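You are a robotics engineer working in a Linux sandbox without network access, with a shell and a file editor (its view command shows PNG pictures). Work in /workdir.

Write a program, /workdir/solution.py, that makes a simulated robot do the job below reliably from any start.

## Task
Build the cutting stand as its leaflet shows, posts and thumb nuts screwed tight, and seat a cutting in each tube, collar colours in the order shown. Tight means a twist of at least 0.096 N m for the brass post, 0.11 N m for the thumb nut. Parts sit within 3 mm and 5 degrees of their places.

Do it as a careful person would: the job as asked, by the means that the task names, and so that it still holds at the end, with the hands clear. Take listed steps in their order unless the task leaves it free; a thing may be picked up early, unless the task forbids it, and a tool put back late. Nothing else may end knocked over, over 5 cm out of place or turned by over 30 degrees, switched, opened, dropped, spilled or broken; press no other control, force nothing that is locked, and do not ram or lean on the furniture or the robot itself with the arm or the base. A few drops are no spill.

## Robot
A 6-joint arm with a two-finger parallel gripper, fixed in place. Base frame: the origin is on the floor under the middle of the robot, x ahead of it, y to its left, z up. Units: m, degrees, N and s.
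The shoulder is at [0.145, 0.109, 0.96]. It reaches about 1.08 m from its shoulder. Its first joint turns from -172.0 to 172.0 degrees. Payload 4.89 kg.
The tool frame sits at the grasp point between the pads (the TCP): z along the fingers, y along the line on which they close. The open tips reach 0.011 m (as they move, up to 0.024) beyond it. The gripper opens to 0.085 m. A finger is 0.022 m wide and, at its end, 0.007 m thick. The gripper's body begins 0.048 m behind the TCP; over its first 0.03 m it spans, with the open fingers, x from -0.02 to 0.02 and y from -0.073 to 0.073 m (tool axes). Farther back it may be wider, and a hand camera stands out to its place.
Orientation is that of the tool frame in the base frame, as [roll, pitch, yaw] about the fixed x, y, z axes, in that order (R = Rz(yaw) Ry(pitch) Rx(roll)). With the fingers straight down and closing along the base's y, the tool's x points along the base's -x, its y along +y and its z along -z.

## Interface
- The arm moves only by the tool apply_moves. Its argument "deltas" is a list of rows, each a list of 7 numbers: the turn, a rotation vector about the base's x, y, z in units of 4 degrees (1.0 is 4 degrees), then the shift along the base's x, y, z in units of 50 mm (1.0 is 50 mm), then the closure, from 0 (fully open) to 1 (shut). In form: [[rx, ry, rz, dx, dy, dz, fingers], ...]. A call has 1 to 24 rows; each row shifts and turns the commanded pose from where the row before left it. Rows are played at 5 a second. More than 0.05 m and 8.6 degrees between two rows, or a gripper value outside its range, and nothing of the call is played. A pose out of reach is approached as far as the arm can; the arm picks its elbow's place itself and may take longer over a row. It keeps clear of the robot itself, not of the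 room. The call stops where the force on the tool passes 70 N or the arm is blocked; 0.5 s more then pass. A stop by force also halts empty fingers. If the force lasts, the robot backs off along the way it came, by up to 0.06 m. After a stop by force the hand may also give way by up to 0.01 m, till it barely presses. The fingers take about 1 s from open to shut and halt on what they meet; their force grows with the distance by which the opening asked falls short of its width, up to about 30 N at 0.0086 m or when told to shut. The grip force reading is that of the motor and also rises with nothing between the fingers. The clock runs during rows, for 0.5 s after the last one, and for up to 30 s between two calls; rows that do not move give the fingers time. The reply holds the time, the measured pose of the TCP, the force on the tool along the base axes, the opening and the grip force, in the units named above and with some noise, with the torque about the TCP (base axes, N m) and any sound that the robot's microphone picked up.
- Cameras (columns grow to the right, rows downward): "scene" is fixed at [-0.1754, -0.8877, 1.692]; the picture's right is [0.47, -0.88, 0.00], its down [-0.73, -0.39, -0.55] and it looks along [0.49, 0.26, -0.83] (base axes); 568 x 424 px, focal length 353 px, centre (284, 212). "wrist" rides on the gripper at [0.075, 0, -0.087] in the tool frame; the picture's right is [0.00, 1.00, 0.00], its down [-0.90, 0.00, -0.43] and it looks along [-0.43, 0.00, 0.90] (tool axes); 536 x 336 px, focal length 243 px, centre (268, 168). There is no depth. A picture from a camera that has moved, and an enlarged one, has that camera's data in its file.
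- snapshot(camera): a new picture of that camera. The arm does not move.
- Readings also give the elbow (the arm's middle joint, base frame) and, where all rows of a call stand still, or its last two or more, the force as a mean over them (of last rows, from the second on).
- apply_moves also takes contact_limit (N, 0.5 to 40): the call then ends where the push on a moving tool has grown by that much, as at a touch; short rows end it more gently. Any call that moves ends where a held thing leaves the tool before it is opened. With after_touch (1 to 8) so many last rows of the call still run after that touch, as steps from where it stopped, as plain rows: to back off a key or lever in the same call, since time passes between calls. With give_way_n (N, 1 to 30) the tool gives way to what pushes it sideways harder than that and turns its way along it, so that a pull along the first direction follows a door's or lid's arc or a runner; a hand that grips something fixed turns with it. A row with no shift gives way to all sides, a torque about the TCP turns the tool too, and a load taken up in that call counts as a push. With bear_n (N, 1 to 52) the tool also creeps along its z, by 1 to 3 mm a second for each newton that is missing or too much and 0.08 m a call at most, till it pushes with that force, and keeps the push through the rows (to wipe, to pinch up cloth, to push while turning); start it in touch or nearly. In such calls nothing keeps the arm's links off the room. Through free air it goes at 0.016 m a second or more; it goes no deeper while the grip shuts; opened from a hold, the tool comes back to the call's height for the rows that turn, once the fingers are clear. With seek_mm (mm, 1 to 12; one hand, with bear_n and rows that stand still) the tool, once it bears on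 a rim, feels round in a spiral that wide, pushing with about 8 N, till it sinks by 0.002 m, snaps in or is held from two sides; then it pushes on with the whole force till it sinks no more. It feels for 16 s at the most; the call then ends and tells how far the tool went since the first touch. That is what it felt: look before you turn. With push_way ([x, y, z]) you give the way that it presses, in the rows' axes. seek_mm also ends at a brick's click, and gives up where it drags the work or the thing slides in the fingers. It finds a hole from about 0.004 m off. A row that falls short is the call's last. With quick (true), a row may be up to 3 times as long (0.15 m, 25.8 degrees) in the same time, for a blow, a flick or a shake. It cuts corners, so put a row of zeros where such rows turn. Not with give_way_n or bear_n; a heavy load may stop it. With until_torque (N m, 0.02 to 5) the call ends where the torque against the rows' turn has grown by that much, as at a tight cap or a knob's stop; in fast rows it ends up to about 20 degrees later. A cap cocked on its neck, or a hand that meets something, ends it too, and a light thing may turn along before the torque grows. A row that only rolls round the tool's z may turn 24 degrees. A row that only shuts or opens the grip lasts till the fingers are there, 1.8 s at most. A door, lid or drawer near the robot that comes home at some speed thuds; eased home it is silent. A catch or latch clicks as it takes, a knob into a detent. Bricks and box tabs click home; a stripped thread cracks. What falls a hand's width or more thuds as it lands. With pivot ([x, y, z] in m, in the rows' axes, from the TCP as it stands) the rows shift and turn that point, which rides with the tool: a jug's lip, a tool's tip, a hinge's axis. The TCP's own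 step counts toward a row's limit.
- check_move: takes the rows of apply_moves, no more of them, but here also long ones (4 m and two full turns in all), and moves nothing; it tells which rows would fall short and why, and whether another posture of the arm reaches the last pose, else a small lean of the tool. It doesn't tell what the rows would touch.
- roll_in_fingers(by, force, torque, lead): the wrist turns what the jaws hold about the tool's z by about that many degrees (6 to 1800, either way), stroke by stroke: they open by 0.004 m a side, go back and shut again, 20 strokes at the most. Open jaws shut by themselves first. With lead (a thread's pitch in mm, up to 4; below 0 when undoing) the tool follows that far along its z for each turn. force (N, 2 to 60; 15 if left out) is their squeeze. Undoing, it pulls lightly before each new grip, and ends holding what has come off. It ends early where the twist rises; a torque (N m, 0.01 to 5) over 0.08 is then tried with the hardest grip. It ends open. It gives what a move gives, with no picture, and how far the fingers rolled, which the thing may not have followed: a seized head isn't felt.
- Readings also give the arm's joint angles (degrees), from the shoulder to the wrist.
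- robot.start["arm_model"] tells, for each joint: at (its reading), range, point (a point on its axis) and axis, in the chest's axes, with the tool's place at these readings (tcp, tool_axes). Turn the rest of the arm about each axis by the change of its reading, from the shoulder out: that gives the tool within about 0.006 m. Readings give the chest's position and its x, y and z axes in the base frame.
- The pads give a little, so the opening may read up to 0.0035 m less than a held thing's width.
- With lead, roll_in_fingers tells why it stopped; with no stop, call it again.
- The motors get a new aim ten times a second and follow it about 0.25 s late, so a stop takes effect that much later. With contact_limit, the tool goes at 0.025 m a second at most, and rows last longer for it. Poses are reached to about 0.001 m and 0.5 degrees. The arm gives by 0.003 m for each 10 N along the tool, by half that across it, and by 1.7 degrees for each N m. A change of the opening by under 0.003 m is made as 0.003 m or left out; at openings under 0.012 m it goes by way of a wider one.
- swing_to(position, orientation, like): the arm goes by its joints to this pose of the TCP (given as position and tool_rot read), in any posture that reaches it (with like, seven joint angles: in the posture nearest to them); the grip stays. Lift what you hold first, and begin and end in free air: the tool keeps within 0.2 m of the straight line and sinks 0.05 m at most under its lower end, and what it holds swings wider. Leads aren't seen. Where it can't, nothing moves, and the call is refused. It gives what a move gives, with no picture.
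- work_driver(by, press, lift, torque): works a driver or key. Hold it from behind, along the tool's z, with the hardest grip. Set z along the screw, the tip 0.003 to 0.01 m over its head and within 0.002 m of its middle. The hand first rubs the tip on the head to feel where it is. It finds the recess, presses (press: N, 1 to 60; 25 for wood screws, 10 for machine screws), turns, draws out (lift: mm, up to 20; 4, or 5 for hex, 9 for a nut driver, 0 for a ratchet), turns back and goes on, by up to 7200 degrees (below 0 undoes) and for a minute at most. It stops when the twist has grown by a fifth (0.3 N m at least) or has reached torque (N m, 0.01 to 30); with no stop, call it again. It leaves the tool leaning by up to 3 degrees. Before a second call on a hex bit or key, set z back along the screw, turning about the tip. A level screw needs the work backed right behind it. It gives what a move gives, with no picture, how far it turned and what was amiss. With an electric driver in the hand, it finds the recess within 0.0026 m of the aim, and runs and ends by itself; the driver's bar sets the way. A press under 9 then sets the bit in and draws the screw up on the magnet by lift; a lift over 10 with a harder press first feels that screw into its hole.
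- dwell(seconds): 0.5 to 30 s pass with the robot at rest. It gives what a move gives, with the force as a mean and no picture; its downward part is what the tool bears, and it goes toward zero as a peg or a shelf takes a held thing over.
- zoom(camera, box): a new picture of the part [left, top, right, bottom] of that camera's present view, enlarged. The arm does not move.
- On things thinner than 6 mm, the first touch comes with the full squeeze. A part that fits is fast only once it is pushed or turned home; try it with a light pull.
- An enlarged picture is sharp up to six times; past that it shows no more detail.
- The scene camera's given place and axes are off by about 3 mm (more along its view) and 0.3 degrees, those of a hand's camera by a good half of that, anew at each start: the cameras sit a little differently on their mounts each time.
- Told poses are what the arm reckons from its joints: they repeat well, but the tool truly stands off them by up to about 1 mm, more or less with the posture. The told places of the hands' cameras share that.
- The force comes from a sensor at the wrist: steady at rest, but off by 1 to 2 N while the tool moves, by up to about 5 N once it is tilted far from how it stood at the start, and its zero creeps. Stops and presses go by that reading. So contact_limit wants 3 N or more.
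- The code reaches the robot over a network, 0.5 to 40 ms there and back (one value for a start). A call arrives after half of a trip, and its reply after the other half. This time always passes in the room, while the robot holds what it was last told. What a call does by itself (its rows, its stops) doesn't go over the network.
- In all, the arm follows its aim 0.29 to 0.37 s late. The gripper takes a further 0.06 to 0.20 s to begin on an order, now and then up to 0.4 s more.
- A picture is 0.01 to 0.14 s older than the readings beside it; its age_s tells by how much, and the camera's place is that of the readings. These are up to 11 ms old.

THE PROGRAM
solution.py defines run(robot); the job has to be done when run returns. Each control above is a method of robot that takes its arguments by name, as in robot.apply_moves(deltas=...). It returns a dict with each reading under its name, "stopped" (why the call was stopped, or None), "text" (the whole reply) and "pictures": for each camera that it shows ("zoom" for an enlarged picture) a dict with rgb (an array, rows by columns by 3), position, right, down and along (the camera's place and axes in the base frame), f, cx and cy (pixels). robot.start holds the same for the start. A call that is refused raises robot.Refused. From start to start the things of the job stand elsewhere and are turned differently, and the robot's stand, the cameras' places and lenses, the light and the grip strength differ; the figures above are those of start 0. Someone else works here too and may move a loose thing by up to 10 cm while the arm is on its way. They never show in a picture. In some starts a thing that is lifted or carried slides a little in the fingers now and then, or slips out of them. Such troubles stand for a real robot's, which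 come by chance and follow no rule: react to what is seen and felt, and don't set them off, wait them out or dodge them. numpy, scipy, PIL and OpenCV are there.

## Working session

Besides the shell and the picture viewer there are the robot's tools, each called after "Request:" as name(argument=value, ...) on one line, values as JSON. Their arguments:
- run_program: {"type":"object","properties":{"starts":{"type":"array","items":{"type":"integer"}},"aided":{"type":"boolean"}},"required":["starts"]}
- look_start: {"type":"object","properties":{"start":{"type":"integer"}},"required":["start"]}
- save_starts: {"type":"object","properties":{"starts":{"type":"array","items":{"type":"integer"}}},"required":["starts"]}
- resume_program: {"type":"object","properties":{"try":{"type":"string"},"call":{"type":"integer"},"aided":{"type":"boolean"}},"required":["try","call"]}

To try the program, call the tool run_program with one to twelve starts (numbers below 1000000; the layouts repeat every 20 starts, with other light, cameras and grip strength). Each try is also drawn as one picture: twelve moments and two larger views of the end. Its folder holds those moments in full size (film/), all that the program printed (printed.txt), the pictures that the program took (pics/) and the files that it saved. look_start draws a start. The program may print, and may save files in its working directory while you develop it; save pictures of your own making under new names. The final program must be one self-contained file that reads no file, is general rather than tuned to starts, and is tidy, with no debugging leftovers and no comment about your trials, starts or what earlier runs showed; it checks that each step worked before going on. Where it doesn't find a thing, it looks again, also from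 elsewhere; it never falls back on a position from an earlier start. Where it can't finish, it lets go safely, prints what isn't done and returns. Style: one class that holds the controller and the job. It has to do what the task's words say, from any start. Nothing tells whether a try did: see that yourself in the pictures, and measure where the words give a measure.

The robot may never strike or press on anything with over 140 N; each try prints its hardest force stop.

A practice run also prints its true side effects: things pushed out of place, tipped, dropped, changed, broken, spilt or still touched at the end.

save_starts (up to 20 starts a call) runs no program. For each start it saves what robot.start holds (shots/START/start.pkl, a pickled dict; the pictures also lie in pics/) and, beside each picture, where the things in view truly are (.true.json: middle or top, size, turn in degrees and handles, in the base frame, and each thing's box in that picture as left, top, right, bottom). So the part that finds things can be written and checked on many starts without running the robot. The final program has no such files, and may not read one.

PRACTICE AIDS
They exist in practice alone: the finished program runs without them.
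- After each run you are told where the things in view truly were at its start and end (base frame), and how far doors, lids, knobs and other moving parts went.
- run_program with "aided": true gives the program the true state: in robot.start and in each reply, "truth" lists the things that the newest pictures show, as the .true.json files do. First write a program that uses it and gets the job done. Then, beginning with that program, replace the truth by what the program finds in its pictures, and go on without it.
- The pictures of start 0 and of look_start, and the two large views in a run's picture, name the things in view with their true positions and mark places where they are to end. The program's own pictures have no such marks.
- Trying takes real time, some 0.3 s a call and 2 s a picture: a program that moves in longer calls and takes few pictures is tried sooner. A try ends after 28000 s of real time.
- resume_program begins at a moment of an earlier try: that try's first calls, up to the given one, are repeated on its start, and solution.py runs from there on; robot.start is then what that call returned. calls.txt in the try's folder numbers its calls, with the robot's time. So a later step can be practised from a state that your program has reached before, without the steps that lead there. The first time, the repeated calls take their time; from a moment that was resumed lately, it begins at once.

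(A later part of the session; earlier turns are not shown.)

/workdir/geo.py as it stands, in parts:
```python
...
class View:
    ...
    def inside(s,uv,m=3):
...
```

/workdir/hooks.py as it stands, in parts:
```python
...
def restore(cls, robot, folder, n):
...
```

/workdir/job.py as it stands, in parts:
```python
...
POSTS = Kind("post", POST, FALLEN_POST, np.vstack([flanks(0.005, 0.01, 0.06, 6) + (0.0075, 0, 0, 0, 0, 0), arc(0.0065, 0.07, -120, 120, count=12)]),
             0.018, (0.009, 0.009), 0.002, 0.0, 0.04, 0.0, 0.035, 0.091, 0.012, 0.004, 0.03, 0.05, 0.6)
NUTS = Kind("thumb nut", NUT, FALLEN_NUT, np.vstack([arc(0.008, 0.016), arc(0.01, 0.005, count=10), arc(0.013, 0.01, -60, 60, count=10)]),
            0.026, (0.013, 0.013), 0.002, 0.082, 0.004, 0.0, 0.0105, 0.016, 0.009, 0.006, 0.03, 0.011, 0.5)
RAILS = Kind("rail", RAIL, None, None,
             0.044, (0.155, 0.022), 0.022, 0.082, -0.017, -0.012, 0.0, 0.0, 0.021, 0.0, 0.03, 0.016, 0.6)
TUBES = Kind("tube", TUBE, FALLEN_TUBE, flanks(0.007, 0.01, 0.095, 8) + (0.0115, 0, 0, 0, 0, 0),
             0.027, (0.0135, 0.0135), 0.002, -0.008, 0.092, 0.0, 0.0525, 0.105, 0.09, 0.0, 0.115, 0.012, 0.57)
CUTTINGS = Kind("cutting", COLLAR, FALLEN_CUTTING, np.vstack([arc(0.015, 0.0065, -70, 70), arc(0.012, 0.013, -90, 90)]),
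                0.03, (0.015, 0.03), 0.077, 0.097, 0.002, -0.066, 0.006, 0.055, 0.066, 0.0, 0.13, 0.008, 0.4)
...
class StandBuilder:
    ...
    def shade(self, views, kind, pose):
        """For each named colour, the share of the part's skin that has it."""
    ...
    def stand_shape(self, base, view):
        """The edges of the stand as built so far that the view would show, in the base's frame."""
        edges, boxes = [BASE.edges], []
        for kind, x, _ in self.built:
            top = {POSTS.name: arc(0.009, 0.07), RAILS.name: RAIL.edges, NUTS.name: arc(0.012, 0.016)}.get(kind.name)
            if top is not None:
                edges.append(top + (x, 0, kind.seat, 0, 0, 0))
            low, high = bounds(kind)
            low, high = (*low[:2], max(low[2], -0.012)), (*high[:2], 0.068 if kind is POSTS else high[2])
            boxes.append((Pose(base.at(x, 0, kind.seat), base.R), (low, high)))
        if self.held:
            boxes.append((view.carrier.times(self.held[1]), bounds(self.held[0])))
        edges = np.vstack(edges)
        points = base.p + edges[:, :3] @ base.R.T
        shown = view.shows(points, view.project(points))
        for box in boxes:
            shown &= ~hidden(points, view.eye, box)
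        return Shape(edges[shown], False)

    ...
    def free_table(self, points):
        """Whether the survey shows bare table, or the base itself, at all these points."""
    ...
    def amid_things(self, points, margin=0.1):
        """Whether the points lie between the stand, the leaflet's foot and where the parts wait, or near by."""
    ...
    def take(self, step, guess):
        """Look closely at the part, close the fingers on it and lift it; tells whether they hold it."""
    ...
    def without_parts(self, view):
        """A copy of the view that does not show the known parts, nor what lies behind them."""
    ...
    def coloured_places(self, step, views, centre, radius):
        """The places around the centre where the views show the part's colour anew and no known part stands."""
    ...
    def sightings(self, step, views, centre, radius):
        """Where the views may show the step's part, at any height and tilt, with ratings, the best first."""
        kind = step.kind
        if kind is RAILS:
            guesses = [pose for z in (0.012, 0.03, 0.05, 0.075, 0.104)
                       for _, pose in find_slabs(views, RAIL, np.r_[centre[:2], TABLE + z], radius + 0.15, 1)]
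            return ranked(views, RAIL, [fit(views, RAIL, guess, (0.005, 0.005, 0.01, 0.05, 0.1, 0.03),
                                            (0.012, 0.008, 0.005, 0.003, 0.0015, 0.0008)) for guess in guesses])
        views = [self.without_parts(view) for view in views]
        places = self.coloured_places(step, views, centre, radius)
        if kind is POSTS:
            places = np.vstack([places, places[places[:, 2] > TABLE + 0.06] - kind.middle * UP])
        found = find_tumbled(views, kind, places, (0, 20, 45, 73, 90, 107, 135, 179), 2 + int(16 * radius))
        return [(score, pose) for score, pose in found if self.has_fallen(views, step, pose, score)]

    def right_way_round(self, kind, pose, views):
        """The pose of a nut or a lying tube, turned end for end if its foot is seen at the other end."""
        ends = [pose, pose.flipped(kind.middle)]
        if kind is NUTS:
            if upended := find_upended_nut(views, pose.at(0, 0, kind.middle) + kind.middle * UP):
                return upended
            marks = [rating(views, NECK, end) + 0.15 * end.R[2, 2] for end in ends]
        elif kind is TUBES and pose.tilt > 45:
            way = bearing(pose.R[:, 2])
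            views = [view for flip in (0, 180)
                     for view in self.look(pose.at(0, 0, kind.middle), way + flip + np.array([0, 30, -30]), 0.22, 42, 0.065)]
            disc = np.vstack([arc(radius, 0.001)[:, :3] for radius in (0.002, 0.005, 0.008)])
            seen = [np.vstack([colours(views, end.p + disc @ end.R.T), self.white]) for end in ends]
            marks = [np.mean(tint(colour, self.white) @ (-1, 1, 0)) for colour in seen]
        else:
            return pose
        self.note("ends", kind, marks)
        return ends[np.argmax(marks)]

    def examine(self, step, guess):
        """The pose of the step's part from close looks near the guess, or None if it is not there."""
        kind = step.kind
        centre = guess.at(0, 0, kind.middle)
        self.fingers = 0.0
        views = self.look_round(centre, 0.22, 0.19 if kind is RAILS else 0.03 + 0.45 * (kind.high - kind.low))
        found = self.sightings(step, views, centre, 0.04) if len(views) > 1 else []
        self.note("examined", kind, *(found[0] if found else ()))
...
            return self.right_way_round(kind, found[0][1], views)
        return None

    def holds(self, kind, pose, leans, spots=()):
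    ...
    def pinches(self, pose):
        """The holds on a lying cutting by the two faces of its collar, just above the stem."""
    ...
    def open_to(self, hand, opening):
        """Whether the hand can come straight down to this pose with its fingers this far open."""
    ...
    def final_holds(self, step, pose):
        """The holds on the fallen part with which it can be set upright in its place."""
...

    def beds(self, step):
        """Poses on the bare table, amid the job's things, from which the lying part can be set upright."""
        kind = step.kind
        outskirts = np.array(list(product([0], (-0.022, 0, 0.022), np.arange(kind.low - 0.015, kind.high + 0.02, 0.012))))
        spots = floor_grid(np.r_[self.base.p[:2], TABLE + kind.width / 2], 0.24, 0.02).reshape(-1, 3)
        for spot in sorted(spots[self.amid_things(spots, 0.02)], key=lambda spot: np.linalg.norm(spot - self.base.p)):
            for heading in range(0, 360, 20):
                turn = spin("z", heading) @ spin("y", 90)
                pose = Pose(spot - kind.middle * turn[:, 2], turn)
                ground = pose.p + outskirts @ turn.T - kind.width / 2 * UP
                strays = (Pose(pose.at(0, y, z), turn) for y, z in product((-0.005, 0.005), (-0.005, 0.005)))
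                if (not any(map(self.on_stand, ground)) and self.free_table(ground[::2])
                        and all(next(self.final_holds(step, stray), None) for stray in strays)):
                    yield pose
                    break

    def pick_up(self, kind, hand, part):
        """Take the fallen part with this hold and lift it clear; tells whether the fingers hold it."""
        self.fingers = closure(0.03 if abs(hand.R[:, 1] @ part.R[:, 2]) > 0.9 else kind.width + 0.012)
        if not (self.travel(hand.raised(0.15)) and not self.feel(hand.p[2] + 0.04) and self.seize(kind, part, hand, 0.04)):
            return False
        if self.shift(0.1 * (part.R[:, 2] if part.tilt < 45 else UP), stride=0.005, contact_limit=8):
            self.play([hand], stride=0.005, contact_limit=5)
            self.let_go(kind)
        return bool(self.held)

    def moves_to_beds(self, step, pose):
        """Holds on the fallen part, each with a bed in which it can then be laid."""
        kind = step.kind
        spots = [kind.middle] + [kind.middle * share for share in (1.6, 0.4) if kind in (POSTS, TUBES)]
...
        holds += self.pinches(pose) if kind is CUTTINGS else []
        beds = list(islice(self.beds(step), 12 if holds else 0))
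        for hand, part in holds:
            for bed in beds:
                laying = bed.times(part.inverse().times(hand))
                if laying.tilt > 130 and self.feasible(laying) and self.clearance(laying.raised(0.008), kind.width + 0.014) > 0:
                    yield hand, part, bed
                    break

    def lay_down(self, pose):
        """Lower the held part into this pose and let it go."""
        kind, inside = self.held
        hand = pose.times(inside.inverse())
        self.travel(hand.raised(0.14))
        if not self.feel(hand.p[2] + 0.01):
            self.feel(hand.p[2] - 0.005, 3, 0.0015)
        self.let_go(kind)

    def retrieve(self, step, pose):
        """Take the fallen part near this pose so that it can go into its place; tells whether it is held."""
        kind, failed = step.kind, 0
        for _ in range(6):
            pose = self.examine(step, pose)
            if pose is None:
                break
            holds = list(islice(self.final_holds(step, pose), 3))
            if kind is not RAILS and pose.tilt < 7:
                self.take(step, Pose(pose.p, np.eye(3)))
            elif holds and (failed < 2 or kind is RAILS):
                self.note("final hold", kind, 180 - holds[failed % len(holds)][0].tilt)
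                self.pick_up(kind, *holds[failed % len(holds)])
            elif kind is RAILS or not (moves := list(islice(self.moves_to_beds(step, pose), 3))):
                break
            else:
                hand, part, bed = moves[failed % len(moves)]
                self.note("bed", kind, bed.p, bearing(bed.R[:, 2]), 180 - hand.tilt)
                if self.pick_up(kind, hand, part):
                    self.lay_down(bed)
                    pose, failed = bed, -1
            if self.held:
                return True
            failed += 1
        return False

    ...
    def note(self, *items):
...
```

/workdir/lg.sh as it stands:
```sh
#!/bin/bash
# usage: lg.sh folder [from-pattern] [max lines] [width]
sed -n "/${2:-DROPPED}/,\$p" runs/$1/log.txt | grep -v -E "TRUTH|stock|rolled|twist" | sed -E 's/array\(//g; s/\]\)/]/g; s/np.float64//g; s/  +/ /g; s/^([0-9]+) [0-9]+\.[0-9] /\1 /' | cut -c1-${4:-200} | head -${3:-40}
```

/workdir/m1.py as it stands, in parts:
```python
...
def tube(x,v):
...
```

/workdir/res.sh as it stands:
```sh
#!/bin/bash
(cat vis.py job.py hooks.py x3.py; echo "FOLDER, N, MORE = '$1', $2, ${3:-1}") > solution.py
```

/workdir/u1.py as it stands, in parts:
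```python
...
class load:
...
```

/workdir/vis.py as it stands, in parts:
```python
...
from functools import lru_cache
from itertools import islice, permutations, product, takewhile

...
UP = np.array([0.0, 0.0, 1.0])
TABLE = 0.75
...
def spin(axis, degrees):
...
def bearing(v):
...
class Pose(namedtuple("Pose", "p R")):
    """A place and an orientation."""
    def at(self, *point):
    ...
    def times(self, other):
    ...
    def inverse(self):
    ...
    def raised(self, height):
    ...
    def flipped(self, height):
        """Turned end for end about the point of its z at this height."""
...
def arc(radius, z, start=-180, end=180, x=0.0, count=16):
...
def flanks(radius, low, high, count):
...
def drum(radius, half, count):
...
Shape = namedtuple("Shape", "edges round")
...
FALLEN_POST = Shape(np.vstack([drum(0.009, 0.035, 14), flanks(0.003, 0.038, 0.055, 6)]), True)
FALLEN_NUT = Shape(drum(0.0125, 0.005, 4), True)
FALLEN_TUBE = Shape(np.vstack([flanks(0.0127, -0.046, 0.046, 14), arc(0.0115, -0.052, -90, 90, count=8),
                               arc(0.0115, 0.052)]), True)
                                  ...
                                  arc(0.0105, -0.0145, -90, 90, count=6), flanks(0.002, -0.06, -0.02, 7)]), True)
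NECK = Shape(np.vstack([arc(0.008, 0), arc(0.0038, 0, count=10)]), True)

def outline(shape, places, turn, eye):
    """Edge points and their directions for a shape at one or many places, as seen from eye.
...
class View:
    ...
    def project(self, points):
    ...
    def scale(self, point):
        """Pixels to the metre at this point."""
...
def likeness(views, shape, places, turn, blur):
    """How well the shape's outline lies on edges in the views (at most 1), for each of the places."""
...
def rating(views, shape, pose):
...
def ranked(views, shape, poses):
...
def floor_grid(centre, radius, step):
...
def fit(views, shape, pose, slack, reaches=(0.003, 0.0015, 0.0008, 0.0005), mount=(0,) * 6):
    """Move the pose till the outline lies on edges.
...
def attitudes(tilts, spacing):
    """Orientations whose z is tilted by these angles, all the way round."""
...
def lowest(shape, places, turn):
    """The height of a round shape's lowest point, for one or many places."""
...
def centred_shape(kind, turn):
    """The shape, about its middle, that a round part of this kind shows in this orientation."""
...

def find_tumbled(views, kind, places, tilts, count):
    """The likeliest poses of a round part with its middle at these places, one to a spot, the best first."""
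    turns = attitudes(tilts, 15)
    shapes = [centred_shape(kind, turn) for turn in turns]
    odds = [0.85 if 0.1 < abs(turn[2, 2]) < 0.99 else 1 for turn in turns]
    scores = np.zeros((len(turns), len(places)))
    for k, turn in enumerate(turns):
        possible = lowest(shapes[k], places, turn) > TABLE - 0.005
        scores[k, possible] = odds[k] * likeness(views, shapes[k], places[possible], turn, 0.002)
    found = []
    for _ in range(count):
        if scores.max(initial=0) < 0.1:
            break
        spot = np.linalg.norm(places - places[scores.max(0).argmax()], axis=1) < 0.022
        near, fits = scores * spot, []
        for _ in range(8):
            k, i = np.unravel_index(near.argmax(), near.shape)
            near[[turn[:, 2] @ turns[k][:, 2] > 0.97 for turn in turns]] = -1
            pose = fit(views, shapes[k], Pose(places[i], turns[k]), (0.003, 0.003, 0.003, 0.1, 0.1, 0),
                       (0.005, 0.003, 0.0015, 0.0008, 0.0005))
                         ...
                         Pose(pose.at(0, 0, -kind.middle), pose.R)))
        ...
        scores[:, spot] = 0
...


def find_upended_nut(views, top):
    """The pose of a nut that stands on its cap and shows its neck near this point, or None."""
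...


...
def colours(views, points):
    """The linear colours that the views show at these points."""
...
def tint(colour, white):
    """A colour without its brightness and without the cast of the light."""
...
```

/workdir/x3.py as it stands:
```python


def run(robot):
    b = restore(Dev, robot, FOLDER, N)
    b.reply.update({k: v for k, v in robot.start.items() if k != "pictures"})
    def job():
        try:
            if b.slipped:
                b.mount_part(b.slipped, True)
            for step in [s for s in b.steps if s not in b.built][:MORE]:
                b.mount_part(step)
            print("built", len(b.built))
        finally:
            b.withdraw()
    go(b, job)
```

```bash
cd /workdir && ./lg.sh 030_start139 "sighted" 40 170
```

```text
203 sighted [((0.8), [ 0.169, -0.967, 0.77 ], 29), ((0.76), [ 0.165, -0.966, 0.776], 48), ((0.73), [ 0.169, -0.961, 0.769], 3)]
209 examined thumb nut 0.818 [ 0.17 -0.9606 0.7698] yaw 80.0 tilt 0.4 ERR [ 0. 0.4 -4.2] tyaw 58.0 ttilt 180
221 close thumb nut 0.728 [ 0.167 -0.9589 0.7747] yaw 0.0 tilt 0.0 ERR [-3. 2.1 0.7] tyaw 58.0 ttilt 180
229 sighted []
241 close thumb nut 0.705 [ 0.1672 -0.9589 0.7747] yaw 0.0 tilt 0.0 ERR [-2.8 2.1 0.7] tyaw 58.0 ttilt 180
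241 sighted [((0.8), [ 0.17 , -0.953, 0.788], 132), ((0.6), [ 0.349, -1.143, 0.773], 21), ((0.59), [ 0.34 , -1.102, 0.796], 19), ((0.54), [ 0.169, -0.985, 0.779], 93), ((
247 examined thumb nut 0.831 [ 0.1701 -0.9607 0.7701] yaw 80.0 tilt 0.6 ERR [ 0.1 0.4 -3.9] tyaw 58.0 ttilt 180
249 examined thumb nut
251 examined thumb nut
263 close thumb nut 0.705 [ 0.1671 -0.9588 0.7747] yaw 0.0 tilt 0.0 ERR [-2.9 2.2 0.7] tyaw 58.0 ttilt 180
263 sighted [((0.81), [ 0.17 , -0.956, 0.786], 138), ((0.76), [ 0.17 , -0.971, 0.768], 39)]
269 examined thumb nut 0.803 [ 0.1701 -0.9607 0.7698] yaw 80.1 tilt 1.0 ERR [ 0.1 0.5 -4.2] tyaw 58.0 ttilt 180
Traceback (most recent call last):
 File "solution.py", line 1657, in go
 (job or b.work)()
 ~~~~~~~~~~~~~~~^^
 File "solution.py", line 1675, in job
 b.mount_part(b.slipped, True)
 ~~~~~~~~~~~~^^^^^^^^^^^^^^^^^
 File "solution.py", line 1600, in mount_part
 super().mount_part(step, slipped)
 ~~~~~~~~~~~~~~~~~~^^^^^^^^^^^^^^^
 File "solution.py", line 1505, in mount_part
 self.fetch(step)
 ~~~~~~~~~~^^^^^^
 File "solution.py", line 1107, in fetch
 raise Unfinished(f"the {title(step)} could not be picked up")
<run_path>.Unfinished: the thumb nut at +141 mm could not be picked up
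```

```bash
cd /workdir && python - <<'E'
s=open('job.py').read()
def rep(a,b,n=1):
    global s
    assert s.count(a)==n,(a,s.count(a))
    s=s.replace(a,b)
rep('''        holds = list(islice(self.holds(kind, pose, (0, -15, 15, -30, 30, -45, 45), spots), 60))
        holds += self.pinches(pose) if kind is CUTTINGS else []
''','''        leans = (-45, 45) if pose.tilt > 160 else (0, -15, 15, -30, 30, -45, 45)
        holds = list(islice(self.holds(kind, pose, leans, spots), 60))
        holds += self.pinches(pose) if kind is CUTTINGS else []
''')
open('job.py','w').write(s)
E
cat > v9.py <<'E'
exec(open('u1.py').read())
for f,n,p in (('029_start139',187,[.17,-.9605,.79]),('029_start133',210,[.4108,-.5724,.7664])):
    b=restore(Dev,None,f,n); step=b.steps[4]; pose=Pose(np.array(p),spin('y',180))
    print(len(list(b.holds(NUTS,pose,(-45,45),[.0105]))), len(list(islice(b.beds(step),12))))
    for h,part,bed in islice(b.moves_to_beds(step,pose),3): print(h.p,round(h.tilt),round(bearing(h.R[:,2])),bed.p,round(bearing(bed.R[:,2])))
E
python v9.py
```

```text
10 12
6 12
```

```bash
cd /workdir && python - <<'E'
s=open('job.py').read()
def rep(a,b,n=1):
    global s
    assert s.count(a)==n,(a,s.count(a))
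    s=s.replace(a,b)
i=s.index("    def beds(self, step):"); j=s.index("    def pick_up(self")
s=s[:i]+'''    def bed(self, step, inside):
        """A pose on the bare table in which a part held like this can be laid for a final hold, or None."""
        kind = step.kind
        outskirts = np.array(list(product([0], (-0.022, 0, 0.022), np.arange(kind.low - 0.015, kind.high + 0.02, 0.012))))
        spots = floor_grid(np.r_[self.base.p[:2], TABLE + kind.width / 2], 0.24, 0.02).reshape(-1, 3)
        spots = sorted(spots[self.amid_things(spots, 0.02)], key=lambda spot: np.linalg.norm(spot - self.base.p))
        for spot, heading in product(spots, range(0, 360, 20)):
            turn = spin("z", heading) @ spin("y", 90)
            bed = Pose(spot - kind.middle * turn[:, 2], turn)
            ground, hand = bed.p + outskirts @ turn.T - kind.width / 2 * UP, bed.times(inside.inverse())
            strays = (Pose(bed.at(0, y, z), turn) for y, z in product((-0.005, 0.005), repeat=2))
            if (not any(map(self.on_stand, ground)) and self.open_to(hand.raised(0.008), kind.width + 0.014)
                    and self.free_table(ground[::2]) and all(next(self.final_holds(step, stray), None) for stray in strays)):
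                return bed
        return None

'''+s[j:]
i=s.index("    def moves_to_beds(self"); j=s.index("    def lay_down(self")
s=s[:i]+'''    def passing_holds(self, kind, pose):
        """The holds on the fallen part with which it can be laid flat on the table."""
        spots = [kind.middle] + [kind.middle * share for share in (1.6, 0.4) if kind in (POSTS, TUBES)]
        holds = chain(self.holds(kind, pose, (0, -15, 15, -30, 30, -45, 45), spots),
                      self.pinches(pose) if kind is CUTTINGS else ())
        return ((hand, part) for hand, part in holds if hand.R[:, 2] @ part.R[:, 0] > 0.65)

'''+s[j:]
i=s.index("            holds = list(islice(self.final_holds(step, pose), 3))"); j=s.index("            if self.held:\n                return True\n            failed += 1")
s=s[:i]+'''            if kind is not RAILS and pose.tilt < 7:
                self.take(step, Pose(pose.p, np.eye(3)))
            elif (failed < 2 or kind is RAILS) and (holds := list(islice(self.final_holds(step, pose), failed + 1))):
                self.note("final hold", kind, 180 - holds[-1][0].tilt)
                self.pick_up(kind, *holds[-1])
            elif kind is not RAILS and (holds := list(islice(self.passing_holds(kind, pose), failed + 1))):
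                hand, part = holds[-1]
                bed = self.bed(step, hand.inverse().times(part))
                self.note("bed", kind, bed and bed.p, bed and bearing(bed.R[:, 2]), 180 - hand.tilt)
                if bed and self.pick_up(kind, hand, part):
                    self.lay_down(bed)
                    pose, failed = bed, -1
            else:
                break
'''+s[j:]
open('job.py','w').write(s)
s=open('vis.py').read()
rep("from itertools import islice,","from itertools import chain, islice,")
open('vis.py','w').write(s)
E
cat > v9.py <<'E'
exec(open('u1.py').read())
for f,n,p in (('029_start139',187,[.17,-.9605,.79]),('029_start133',210,[.4108,-.5724,.7664])):
    b=restore(Dev,None,f,n); step=b.steps[4]; pose=Pose(np.array(p),spin('y',180))
    for h,part in islice(b.passing_holds(NUTS,pose),2):
        t=time.time(); bed=b.bed(step,h.inverse().times(part)); print(h.p,round(h.tilt),round(bearing(h.R[:,2])),bed and (bed.p,round(bearing(bed.R[:,2]))),round(time.time()-t))
E
python v9.py;  ./res.sh 029_start139 187 0
```

```text
[ 0.17   -0.9513  0.8007] 135 -90 (array([ 0.257 , -0.7187,  0.763 ]), 40) 2
[ 0.1654 -0.9525  0.8007] 135 -60 (array([ 0.257 , -0.7187,  0.763 ]), 40) 2
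[ 0.4062 -0.5644  0.7771] 135 -60 (array([ 0.3108, -0.6042,  0.763 ]), 40) 2
[ 0.4028 -0.5678  0.7771] 135 -30 (array([ 0.3108, -0.6042,  0.763 ]), 40) 2
```

Request:
resume_program(try="029_start139", call=187, aided=true)

```text
start 139: the program ran to its end; ended at 897 s after 94 calls; force stops 0; side effects: none; picture: runs/031_start139/film.png
truly, at the start (base frame, m): stand base middle [0.397, -0.805, 0.767], turned -119.0 degrees; tube rail middle [0.088, -1.015, 0.788], turned -45.0 degrees; glass tube middle [0.431, -0.459, 0.826], turned -135.0 degrees; pothos cutting middle [0.641, -0.512, 0.844], turned -45.0 degrees; glass tube middle [0.475, -0.503, 0.826], turned -135.0 degrees; inch plant cutting middle [0.509, -0.38, 0.843], turned -45.0 degrees; glass tube middle [0.519, -0.546, 0.826], turned -135.0 degrees; mint cutting middle [0.685, -0.555, 0.839], turned -45.0 degrees; glass tube middle [0.562, -0.59, 0.826], turned -135.0 degrees; coleus cutting middle [0.553, -0.424, 0.842], turned -45.0 degrees; glass tube middle [0.606, -0.634, 0.826], turned -135.0 degrees; pilea cutting middle [0.598, -0.466, 0.84], turned -45.0 degrees; brass post middle [0.156, -0.891, 0.819], turned -135.0 degrees; brass post middle [0.219, -0.955, 0.819], turned -135.0 degrees; thumb nut middle [0.083, -0.899, 0.782], turned -135.0 degrees; thumb nut middle [0.147, -0.963, 0.782], turned -135.0 degrees
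truly, at the end (base frame, m): stand base middle [0.365, -0.772, 0.767], turned -133.0 degrees; tube rail middle [0.365, -0.772, 0.848], turned -133.0 degrees; glass tube middle [0.431, -0.459, 0.826], turned -135.0 degrees; pothos cutting middle [0.641, -0.512, 0.844], turned -45.0 degrees; glass tube middle [0.475, -0.503, 0.826], turned -135.0 degrees; inch plant cutting middle [0.509, -0.38, 0.843], turned -45.0 degrees; glass tube middle [0.519, -0.546, 0.826], turned -135.0 degrees; mint cutting middle [0.685, -0.555, 0.839], turned -45.0 degrees; glass tube middle [0.562, -0.59, 0.826], turned -135.0 degrees; coleus cutting middle [0.553, -0.424, 0.842], turned -45.0 degrees; glass tube middle [0.606, -0.634, 0.826], turned -135.0 degrees; pilea cutting middle [0.598, -0.466, 0.84], turned -45.0 degrees; brass post middle [0.462, -0.669, 0.818], turned -95.0 degrees; brass post middle [0.268, -0.874, 0.818], turned -98.0 degrees; thumb nut middle [0.462, -0.669, 0.862], turned -97.0 degrees; thumb nut middle [0.264, -0.713, 0.763], turned -51.0 degrees
CRASH Unfinished('the thumb nut at +141 mm could not be picked up') 4 280
```

```bash
cd /workdir && ./lg.sh 031_start139 "examined" 36 160; ./res.sh 029_start135 297 0
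```

```text
209 examined thumb nut 0.817 [ 0.17 -0.9608 0.7702] yaw 80.0 tilt 0.6 ERR [-0. 0.3 -3.8] tyaw 58.0 ttilt 180
209 bed thumb nut [ 0.257 -0.7187 0.763 ] 40.000 45.000
217 grip thumb nut 0.025 37.000 [0.6, -0.8, 2.6]
233 examined thumb nut
251 sighted []
261 sighted []
271 sighted []
Traceback (most recent call last):
 File "solution.py", line 1650, in go
 (job or b.work)()
 ~~~~~~~~~~~~~~~^^
 File "solution.py", line 1668, in job
 b.mount_part(b.slipped, True)
 ~~~~~~~~~~~~^^^^^^^^^^^^^^^^^
 File "solution.py", line 1593, in mount_part
 super().mount_part(step, slipped)
 ~~~~~~~~~~~~~~~~~~^^^^^^^^^^^^^^^
 File "solution.py", line 1498, in mount_part
 self.fetch(step)
 ~~~~~~~~~~^^^^^^
 File "solution.py", line 1107, in fetch
 raise Unfinished(f"the {title(step)} could not be picked up")
<run_path>.Unfinished: the thumb nut at +141 mm could not be picked up
```

Request:
resume_program(try="029_start135", call=297, aided=true)

```text
start 135: the program ran to its end; ended at 1202 s after 76 calls; force stops 0; side effects: none; picture: runs/032_start135/film.png
truly, at the start (base frame, m): stand base middle [0.322, -0.704, 0.767], turned -95.0 degrees; tube rail middle [0.018, -0.944, 0.788], turned -45.0 degrees; glass tube middle [0.351, -0.398, 0.826], turned -134.0 degrees; pothos cutting middle [0.562, -0.446, 0.844], turned -44.0 degrees; glass tube middle [0.396, -0.44, 0.826], turned -134.0 degrees; inch plant cutting middle [0.428, -0.317, 0.843], turned -44.0 degrees; glass tube middle [0.441, -0.483, 0.826], turned -134.0 degrees; mint cutting middle [0.607, -0.489, 0.839], turned -44.0 degrees; glass tube middle [0.486, -0.526, 0.826], turned -134.0 degrees; coleus cutting middle [0.473, -0.36, 0.842], turned -44.0 degrees; glass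 tube middle [0.531, -0.569, 0.826], turned -134.0 degrees; pilea cutting middle [0.519, -0.401, 0.84], turned -44.0 degrees; brass post middle [0.085, -0.82, 0.819], turned -135.0 degrees; brass post middle [0.148, -0.884, 0.819], turned -135.0 degrees; thumb nut middle [0.013, -0.829, 0.782], turned -135.0 degrees; thumb nut middle [0.076, -0.892, 0.782], turned -135.0 degrees
truly, at the end (base frame, m): stand base middle [0.322, -0.703, 0.767], turned -95.0 degrees; tube rail middle [0.321, -0.703, 0.848], turned -95.0 degrees; glass tube middle [0.331, -0.603, 0.817], turned -175.0 degrees; pothos cutting middle [0.563, -0.445, 0.844], turned -44.0 degrees; glass tube middle [0.326, -0.654, 0.817], turned -175.0 degrees; inch plant cutting middle [0.428, -0.317, 0.843], turned -44.0 degrees; glass tube middle [0.321, -0.703, 0.816], turned -176.0 degrees; mint cutting middle [0.608, -0.488, 0.839], turned -44.0 degrees; glass tube middle [0.318, -0.753, 0.817], turned -84.0 degrees; coleus cutting middle [0.473, -0.36, 0.842], turned -44.0 degrees; glass tube middle [0.531, -0.568, 0.826], turned -134.0 degrees; pilea cutting middle [0.519, -0.401, 0.84], turned -44.0 degrees; brass post middle [0.334, -0.563, 0.818], turned -52.0 degrees; brass post middle [0.31, -0.844, 0.818], turned -55.0 degrees; thumb nut middle [0.334, -0.563, 0.862], turned -50.0 degrees; thumb nut middle [0.31, -0.844, 0.862], turned -55.0 degrees
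built 9
372 calls 1201.9 s 31 cpu
```

```bash
cd /workdir && ./lg.sh 032_start135 "sighted" 30 160
```

```text
305 sighted [((0.51), [ 0.381, -0.609, 0.76 ], 73), ((0.39), [ 0.35 , -0.601, 0.824], 112), ((0.33), [ 0.466, -0.876, 0.864], 87)]
313 examined tube 0.546 [ 0.3885 -0.5088 0.7937] yaw 86.1 tilt 107.8 way -95 ERR [-1.1 0.4 0.6] tyaw 2.0 ttilt 73
318 ends tube [(0.07294780876218658), (0.1271002188171308)]
318 bed tube [ 0.2477 -0.7492 0.7635] 120.000 15.000
325 grip tube 0.026 36.300 [1.1, -0.8, -1.1]
342 examined tube 0.651 [ 0.1932 -0.6602 0.7631] yaw -59.7 tilt 89.1 way -59 ERR [-0.1 -0.4 -0.1] tyaw 30.0 ttilt 90
344 ends tube [(0.12369174859961685), (0.13089930767915686)]
344 final hold tube 45.000
351 grip tube 0.026 35.900 [0.7, -0.8, 0.4]
355 stand 0.860 [ 0.3209 -0.7031 0.7718] yaw -95.2 tilt 0.0 ERR [-1.1 -0.1 -0.2] tyaw -95.0 ttilt 0
356 held tube 0.434 0.426 [ 0.1 0. -1.1] -0.000 - [ 0.2447 -0.6976 0.944 ] yaw -5.1 tilt 46.3 way -5 ERR [ 0.5 -0.2 -1.3] tyaw -87.0 ttilt 45 w 0.0265
358 held tube 0.566 0.568 [-0. 0.3 -1. ] -0.000 - [ 0.3174 -0.7527 0.8758] yaw -4.4 tilt 0.1 ERR [-0.6 0.2 -1.3] tyaw -83.0 ttilt 1 w 0.0265
361 lowered tube 0 [ 0.0003 -0.0001 0.0011] [2.2, -0.2, 2.8] True
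364 placed tube 0.290 [ 0.3195 -0.7536 0.7638] yaw -94.9 tilt 0.0 ERR [ 1.5 -0.6 -0.7] tyaw -84.0 ttilt 0 [2.3 0. 0. ]
366 stand 0.851 [ 0.3212 -0.703 0.7718] yaw -95.1 tilt 0.0 ERR [-0.8 -0. -0.2] tyaw -95.0 ttilt 0
370 placed tube 0.456 [ 0.3172 -0.7533 0.7638] yaw -94.9 tilt 0.0 ERR [-0.8 -0.3 -0.7] tyaw -84.0 ttilt 0 [-0.0224 0.2444 0. ]
```

```bash
cd /workdir && cat > v5.py <<'E'
exec(open('u1.py').read())
A=load('031_start139'); B=load('032_start135')
def crop(v,p,h=0.025):
    c=v.project(np.array([p]))[0].astype(int); r=int(h*v.scale(np.array(p)))
    im=cv2.copyMakeBorder(v.rgb,r,r,r,r,0)[c[1]:c[1]+2*r,c[0]:c[0]+2*r]
    return cv2.resize(im,(250,250),interpolation=cv2.INTER_CUBIC)
ns=[n for n in A.ns if 225<=n<=233]; print(ns,[n for n in B.ns if 334<=n<=344])
ims=[crop(A[n],[.264,-.713,.763]) for n in ns[-4:]]+[np.zeros((250,250,3),np.uint8)]
e=np.array([.1932,-.6602,.7631]); o=e+.105*spin('z',-59.7)[:,0]
for p in (e,o): ims+=[crop(B[n],p) for n in B.ns if 336<=n<=344][:5]
montage(ims,5,'tmp.png')
V=[A[n] for n in ns[-4:]]
b=restore(Dev,None,'031_start139',187); step=b.steps[4]; c=np.array([.265,-.712,.763])
W=[b.without_parts(v) for v in V]; pl=b.coloured_places(step,W,c,.04); print(len(pl),np.linalg.norm(pl-c,axis=1).min())
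for s,q in find_tumbled(W,NUTS,pl,(0,20,45,73,90,107,135,179),2): print(round(s,2),q.at(0,0,.008),round(q.tilt),b.shade(V,NUTS,q)['brass'])
E
python v5.py
```

```text
[227, 229, 231, 233] [336, 338, 340, 342, 344]
1320 0.0020000000000000018
0.49 [ 0.263  -0.7119  0.759 ] 166 0.2152777777777778
0.35 [ 0.2955 -0.6985  0.8457] 56 0.16981132075471697
```

View /workdir/tmp.png

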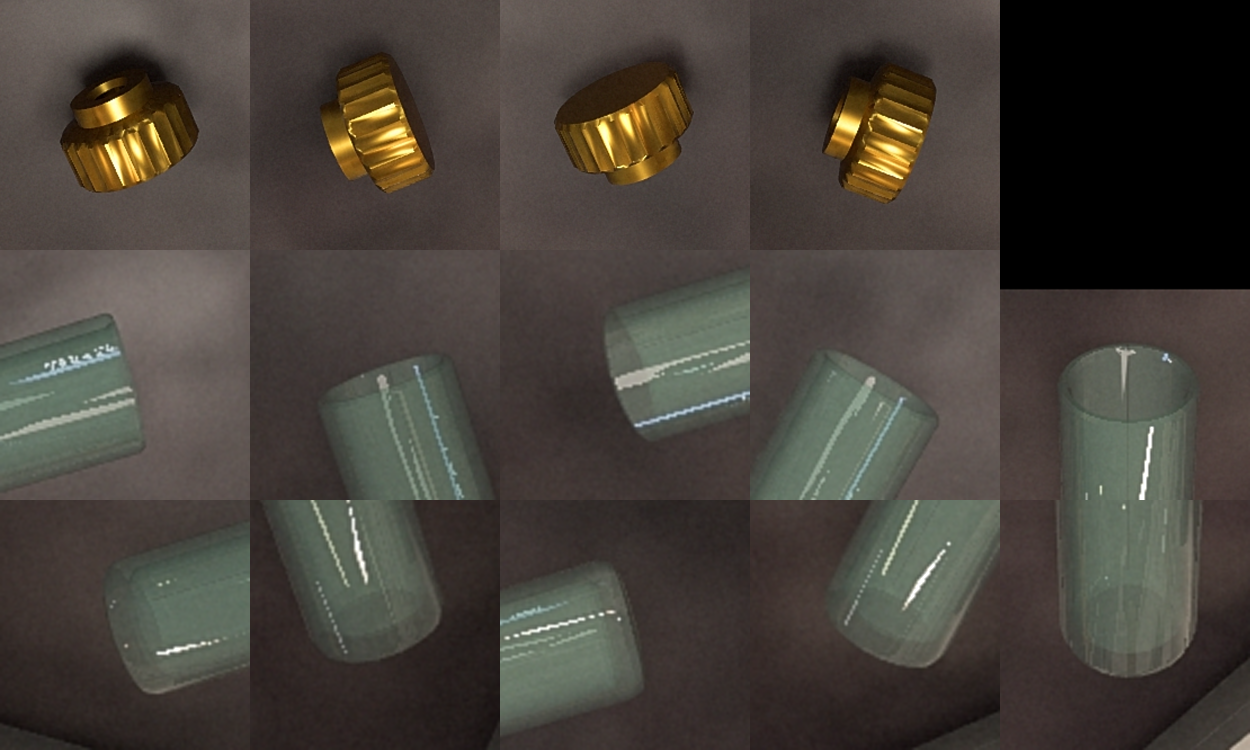

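```bash
cd /workdir && cat > v5.py <<'E'
exec(open('u1.py').read())
A=load('031_start139'); V=[A[n] for n in (227,229,231,233)]
c=np.array([.264,-.713,.763])+.0025*spin('z',39)[:,0]
def whole(r,h,n):
    return Shape(np.vstack([flanks(r,.001-h,h-.001,4),arc(r-.0003,-h,-90,90,count=8),arc(r-.0003,h)]+[arc(.008,-.0105,-90,90,count=8),flanks(.008,-.01,-.007,2)]*n),True)
for r,h,n in ((.0125,.005,0),(.0125,.005,1),(.0128,.0045,1),(.0128,.0052,1),(.0125,.0042,1)):
    sh=whole(r,h,n)
    print((r,h,n),[(round(s,2),((q.p-c)*1000).round(1),round(q.tilt),round(bearing(q.R[:,2]))) for s,q in ranked(V,sh,[fit(V,sh,Pose(c,spin('z',w)@spin('y',90)),(.003,.003,.003,.1,.1,0),(.005,.003,.0015,.0008,.0005)) for w in (39,219)])])
b=restore(Dev,None,'031_start139',187)
pose=Pose(c-.0105*spin('z',39)[:,0],spin('z',39)@spin('y',90)); print(b.shade(V,NUTS,pose))
sk=Shape(NUTS.skin,True); t=tint(np.vstack([colours([v],outline(sk,*pose,v.eye)[0]) for v in V]),b.white); print(np.percentile(t,[10,50,90],axis=0).round(2))
E
python v5.py
```

```text
(0.0125, 0.005, 0) [(0.63, array([-0.2,  0.1,  0.8]), 90, -140), (0.63, array([-0.1,  0.1,  0.8]), 90, 40)]
(0.0125, 0.005, 1) [(0.64, array([-0.3, -0. ,  0.8]), 89, 40), (0.45, array([-0.2,  0.1,  0.8]), 90, -140)]
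(0.0128, 0.0045, 1) [(0.53, array([ 0. , -0. ,  1.4]), 87, 40), (0.38, array([0.1, 0.1, 1.1]), 92, -140)]
(0.0128, 0.0052, 1) [(0.65, array([-0.1, -0.2,  0.5]), 91, 40), (0.48, array([-0. , -0.1,  0.9]), 89, -141)]
(0.0125, 0.0042, 1) [(0.46, array([0. , 0.2, 1.6]), 85, 41), (0.31, array([0.4, 0.5, 1.5]), 92, -140)]
{'yellow': np.float64(0.5833333333333334), 'white': np.float64(0.20833333333333334), 'red': np.float64(0.0), 'blue': np.float64(0.0), 'orange': np.float64(0.22916666666666666), 'brass': np.float64(0.5069444444444444), 'glass': np.float64(0.09722222222222222)}
[[0.94 0.73 0.27]
 [1.   0.78 0.44]
 [1.   0.92 1.  ]]
```

```bash
cd /workdir && cat > v7.py <<'E'
exec(open('u1.py').read())
A=load('029_start135'); B=load('029_start138'); C=load('029_start136'); D=load('032_start135')
def case(L,n,way,extra=0):
    V=[L[k] for k in L.ns if n-7<=k<=n]
    t=[t for v in V for t in v.truth if 'glass' in t['name'] and t['tilt']>30][0]
    return V,[L[k] for k in L.ns if n<k<=n+extra],Pose(np.array(t['centre']),spin('z',way)@spin('y',t['tilt']))
cases=[case(A,313,86),case(A,373,86),case(B,245,210),case(B,389,210,6),case(C,313,-61,2),case(C,339,60,5),case(D,342,120,2),case(D,313,86,5)]
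def ends(kind):
    return Shape({1:np.vstack([arc(.0131,.0525,count=24)]),
     2:np.vstack([arc(.0131,.0525,count=24),arc(.0105,-.0525,count=12)]),
     3:np.vstack([arc(.0131,.0525,count=24),arc(.0115,-.047,count=12)]),
     4:np.vstack([arc(.0125,.0525,count=24),arc(.0115,-.0465,count=16),arc(.0105,-.0525,count=8)])}[kind]-(0,0,.06,0,0,0),True)
for V,W,p in cases:
    p=fit(V,FALLEN_TUBE,p,(.003,.003,.003,.1,.1,0),(.003,.0015,.0008,.0005)); out=[]
    for k in (1,2,3,4):
        for U in (V,V+W):
            r=[]
            for q in (p,p.flipped(0)):
                q=Pose(q.at(0,0,.06),q.R); r.append(rating(U,ends(k),fit(U,ends(k),q,(.0007,.0007,.0007,.01,.01,0),(.001,.0005))))
            out.append(f"{r[0]-r[1]:+.2f}")
        out.append('|')
    print(len(V),len(W),*out)
E
python v7.py
```

```text
4 0 +0.28 +0.28 | +0.13 +0.13 | +0.25 +0.25 | +0.23 +0.23 |
4 0 +0.17 +0.17 | +0.09 +0.09 | +0.24 +0.24 | +0.19 +0.19 |
4 0 +0.04 +0.04 | +0.08 +0.08 | +0.07 +0.07 | +0.08 +0.08 |
4 2 +0.10 +0.08 | +0.06 +0.04 | +0.03 +0.06 | +0.07 +0.07 |
4 1 +0.13 +0.21 | +0.12 +0.14 | +0.20 +0.21 | +0.16 +0.19 |
4 2 +0.01 +0.08 | +0.04 +0.11 | +0.11 +0.15 | +0.14 +0.15 |
4 1 -0.14 -0.07 | -0.01 +0.00 | -0.01 +0.03 | +0.06 +0.07 |
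4 2 +0.23 +0.25 | +0.12 +0.14 | +0.28 +0.25 | +0.22 +0.23 |
```

```bash
cd /workdir && python - <<'E'
s=open('vis.py').read()
def rep(a,b,n=1):
    global s
    assert s.count(a)==n,(a,s.count(a))
    s=s.replace(a,b)
rep("FALLEN_NUT = Shape(drum(0.0125, 0.005, 4), True)","FALLEN_NUT = Shape(np.vstack([drum(0.0126, 0.0051, 4), arc(0.008, -0.0105, -90, 90, count=8),\n                              flanks(0.008, -0.01, -0.007, 2)]), True)")
rep("NECK = Shape(","TUBE_ENDS = Shape(np.vstack([arc(0.0125, 0, count=24), arc(0.0115, -0.099), arc(0.0105, -0.105, count=8)]), True)\nNECK = Shape(")
i=s.index("def find_tumbled("); j=s.index("def find_upended_nut(")
s=s[:i]+'''def find_tumbled(views, kind, places, count):
    """The likeliest poses of a round part with its middle at these places, one to a spot, the best first."""
    turns = attitudes((0, 20, 45, 73, 90, 107, 135, 179), 15)
    shapes, axes = [centred_shape(kind, turn) for turn in turns], np.array(turns)[:, :, 2]
    scores = np.zeros((len(turns), len(places)))
    for k, turn in enumerate(turns):
        possible = lowest(shapes[k], places, turn) > TABLE - 0.005
        odds = 0.85 if 0.1 < abs(turn[2, 2]) < 0.99 else 1
        scores[k, possible] = odds * likeness(views, shapes[k], places[possible], turn, 0.002)
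    found = []
    for _ in range(count):
        if scores.max(initial=0) < 0.1:
            break
        spot = np.linalg.norm(places - places[scores.max(0).argmax()], axis=1) < 0.022
        near, fits, tried = scores * spot, [], []
        while near.max() > 0.5 * scores.max():
            k, i = np.unravel_index(near.argmax(), near.shape)
            tilted_alike = np.abs(axes[:, 2] - axes[k, 2]) < 0.01
            near[tilted_alike & ((axes @ axes[k] > 0.85) | tilted_alike[tried].any())] = 0
            tried.append(k)
            pose = fit(views, shapes[k], Pose(places[i], turns[k]), (0.003, 0.003, 0.003, 0.1, 0.1, 0),
                       (0.005, 0.003, 0.0015, 0.0008, 0.0005))
            fits.append((rating(views, shapes[k], pose) * (lowest(shapes[k], *pose) > TABLE - 0.005),
                         Pose(pose.at(0, 0, -kind.middle), pose.R)))
        found.append(max(fits, key=lambda item: item[0]))
        scores[:, spot] = 0
    return sorted(found, key=lambda item: -item[0])


def mouth_rating(views, tube):
    """How well the views show the tube's open rim at its top and its thick bottom at its foot."""
    mouth = Pose(tube.at(0, 0, 0.105), tube.R)
    mouth = fit(views, TUBE_ENDS, mouth, (0.0007, 0.0007, 0.0007, 0.01, 0.01, 0), (0.001, 0.0005))
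    return rating(views, TUBE_ENDS, mouth)


'''+s[j:]
open('vis.py','w').write(s)
s=open('job.py').read()
rep("find_tumbled(views, kind, places, (0, 20, 45, 73, 90, 107, 135, 179), 2","find_tumbled(views, kind, places, 2")
i=s.index("    def right_way_round("); j=s.index("    def examine(")
s=s[:i]+s[j:]
rep('''        if found and found[0][0] > {POSTS: 0.6, RAILS: 0.6, TUBES: 0.42}.get(kind, 0.5):
            return self.right_way_round(kind, found[0][1], views)
        return None
''','''        if not found or found[0][0] < {POSTS: 0.6, RAILS: 0.6, TUBES: 0.42}.get(kind, 0.5):
            return None
        pose = found[0][1]
        if kind is NUTS:
            return find_upended_nut(views, pose.at(0, 0, kind.middle) + kind.middle * UP) or pose
        if kind is TUBES and pose.tilt > 45:
            self.note("ends", mouth_rating(views, pose), mouth_rating(views, pose.flipped(kind.middle)))
            return max(pose, pose.flipped(kind.middle), key=lambda tube: mouth_rating(views, tube))
        return pose
''')
open('job.py','w').write(s)
E
(python v8.py 031_start139 029_start13{3,5} 032_start135 > o1.txt 2>&1 & python v8.py 029_start13{6,8} 025_start12{3,9} 028_start126 > o2.txt 2>&1; wait); cat o1.txt o2.txt | sed 's/_start//; s/  */ /g'; ./res.sh 029_start139 187 0
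```

```text
031139 209 thumb nut was 0.817 now 0.82 tilt 0 true 180 err [-0. 0. -4.] 7s
031139 233 thumb nut was None now 0.64 tilt 89 true 90 err [-0. -0. 1.] 7s
029133 168 thumb nut was 0.666 now 0.79 tilt 179 true 180 err [-1. -0. 0.] 7s
029133 230 thumb nut was 0.771 now 0.78 tilt 178 true 180 err [-1. -0. -0.] 6s
029135 313 tube was 0.337 now 0.57 tilt 108 true 73 err [-1. 0. 1.] 6s
029135 365 tube was None now []
029135 373 tube was 0.342 now 0.55 tilt 107 true 73 err [-1. 0. 1.] 6s
029135 381 tube was 0.253 now 0.25 tilt 21 true 73 err [301. 102. 78.] 6s
029135 401 tube was None now 0.36 tilt 44 true 0 err [ 19. -13. 7.] 7s
029135 409 tube was None now []
029135 417 tube was 0.053 now 0.54 tilt 108 true 73 err [-1. 0. 1.] 6s
029135 425 tube was 0.227 now 0.29 tilt 93 true 73 err [-65. 197. 38.] 7s
029135 444 tube was 0.287 now 0.55 tilt 107 true 73 err [-1. 0. 1.] 6s
029135 452 tube was 0.229 now 0.25 tilt 20 true 73 err [359. 223. 96.] 7s
029135 452 tube was None now 0.25 tilt 20 true 73 err [359. 223. 96.] 7s
029135 460 tube was 0.195 now 0.16 tilt 2 true 73 err [398. 238. 74.] 7s
032135 313 tube was 0.546 now 0.54 tilt 108 true 73 err [-1. 0. 1.] 5s
032135 342 tube was 0.651 now 0.66 tilt 89 true 90 err [ 0. -0. -0.] 5s
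029136 313 tube was 0.639 now 0.68 tilt 92 true 90 err [ 0. -0. 1.] 7s
029136 339 tube was 0.617 now 0.60 tilt 89 true 90 err [ 0. -0. -3.] 7s
029136 445 cutting was 0.619 now 0.62 tilt 139 true 139 err [-1. -0. 1.] 6s
029136 467 cutting was 0.694 now 0.69 tilt 89 true 90 err [-1. -1. -1.] 6s
029138 67 post was 0.828 now 0.83 tilt 0 true 0 err [0. 0. 2.] 8s
029138 245 tube was 0.436 now 0.50 tilt 90 true 90 err [-1. 0. 1.] 6s
029138 381 tube was None now 0.22 tilt 46 true 0 err [222. 253. -4.] 6s
029138 389 tube was 0.511 now 0.59 tilt 90 true 90 err [-1. -0. 1.] 5s
029138 518 cutting was 0.620 now 0.62 tilt 89 true 90 err [-0. -1. -0.] 6s
029138 543 cutting was 0.653 now 0.65 tilt 89 true 90 err [-1. 1. -1.] 7s
025123 301 tube was 0.545 now 0.74 tilt 15 true 15 err [-1. -1. -1.] 5s
025129 94 post was 0.836 now 0.84 tilt 0 true 0 err [1. 1. 1.] 8s
028126 353 cutting was 0.693 now 0.69 tilt 77 true 78 err [-1. -0. 2.] 6s
028126 370 cutting was 0.673 now 0.67 tilt 78 true 79 err [-2. -1. 0.] 6s
028126 394 cutting was 0.639 now 0.64 tilt 89 true 90 err [-0. 0. 1.] 6s
```

Request:
resume_program(try="029_start139", call=187, aided=true)

```text
start 139: the program ran to its end; ended at 975 s after 86 calls; force stops 0; side effects: none; picture: runs/033_start139/film.png
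truly, at the start (base frame, m): stand base middle [0.397, -0.805, 0.767], turned -119.0 degrees; tube rail middle [0.088, -1.015, 0.788], turned -45.0 degrees; glass tube middle [0.431, -0.459, 0.826], turned -135.0 degrees; pothos cutting middle [0.641, -0.512, 0.844], turned -45.0 degrees; glass tube middle [0.475, -0.503, 0.826], turned -135.0 degrees; inch plant cutting middle [0.509, -0.38, 0.843], turned -45.0 degrees; glass tube middle [0.519, -0.546, 0.826], turned -135.0 degrees; mint cutting middle [0.685, -0.555, 0.839], turned -45.0 degrees; glass tube middle [0.562, -0.59, 0.826], turned -135.0 degrees; coleus cutting middle [0.553, -0.424, 0.842], turned -45.0 degrees; glass tube middle [0.606, -0.634, 0.826], turned -135.0 degrees; pilea cutting middle [0.598, -0.466, 0.84], turned -45.0 degrees; brass post middle [0.156, -0.891, 0.819], turned -135.0 degrees; brass post middle [0.219, -0.955, 0.819], turned -135.0 degrees; thumb nut middle [0.083, -0.899, 0.782], turned -135.0 degrees; thumb nut middle [0.147, -0.963, 0.782], turned -135.0 degrees
truly, at the end (base frame, m): stand base middle [0.364, -0.772, 0.767], turned -133.0 degrees; tube rail middle [0.365, -0.772, 0.848], turned -133.0 degrees; glass tube middle [0.431, -0.459, 0.826], turned -135.0 degrees; pothos cutting middle [0.641, -0.512, 0.844], turned -45.0 degrees; glass tube middle [0.475, -0.503, 0.826], turned -135.0 degrees; inch plant cutting middle [0.509, -0.38, 0.843], turned -45.0 degrees; glass tube middle [0.519, -0.546, 0.826], turned -135.0 degrees; mint cutting middle [0.685, -0.555, 0.839], turned -45.0 degrees; glass tube middle [0.562, -0.59, 0.826], turned -135.0 degrees; coleus cutting middle [0.553, -0.424, 0.842], turned -45.0 degrees; glass tube middle [0.606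, -0.634, 0.826], turned -135.0 degrees; pilea cutting middle [0.598, -0.466, 0.84], turned -45.0 degrees; brass post middle [0.461, -0.67, 0.818], turned -95.0 degrees; brass post middle [0.267, -0.874, 0.818], turned -98.0 degrees; thumb nut middle [0.461, -0.67, 0.862], turned -96.0 degrees; thumb nut middle [0.267, -0.874, 0.862], turned 70.0 degrees
built 5
272 calls 974.9 s 27 cpu
```

```bash
cd /workdir && cp vis.py vis_033.py; cp job.py job_033.py; ./lg.sh 033_start139 "examined" 36 160
```

```text
209 examined thumb nut 0.800 [ 0.1699 -0.961 0.7699] yaw 80.1 tilt 1.1 ERR [-0.1 0.1 -4.1] tyaw 58.0 ttilt 180
209 bed thumb nut [ 0.257 -0.7187 0.763 ] 40.000 45.000
218 grip thumb nut 0.025 36.900 [0.7, -0.5, 2.4]
234 examined thumb nut 0.636 [ 0.2581 -0.7195 0.7644] yaw 42.3 tilt 88.6 way 40 ERR [-0.7 0.6 1.6] tyaw -51.0 ttilt 90
234 final hold thumb nut 38.000
246 grip thumb nut 0.025 36.600 [0.4, 0.4, 0.0]
249 stand 0.878 [ 0.3651 -0.7719 0.7727] yaw -133.2 tilt 0.0 ERR [0.1 0.1 0.7] tyaw -133.0 ttilt 0
250 held thumb nut 0.672 0.691 [-0. 0.4 -0.1] 0.000 - [ 0.3615 -0.7693 0.9691] yaw -42.9 tilt 50.5 way -44 ERR [ 1. -0.4 -1.2] tyaw -176.0 ttilt 52 w 0.0255
252 held thumb nut 0.715 0.720 [-0. 0.2 -0.5] -0.000 - [ 0.2685 -0.875 0.8858] yaw -43.3 tilt 0.2 ERR [ 0.5 -0.3 -1.9] tyaw 171.0 ttilt 1 w 0.0255
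254 lowered thumb nut 0 [-0. 0.0004 0.009 ] [0.7, -0.7, 4.8] True
255 lowered thumb nut 1 [-0.0001 0.0004 0.009 ] [0.2, -1.2, 5.4] True
257 started 0.000 [0.5, 0.8, -3.2] 92.100
270 placed thumb nut 0.692 [ 0.2667 -0.8743 0.8547] yaw -133.2 tilt 0.0 ERR [-0.3 -0.3 0.7] tyaw 70.0 ttilt 0 [-1.8 0.5 0. ]
```

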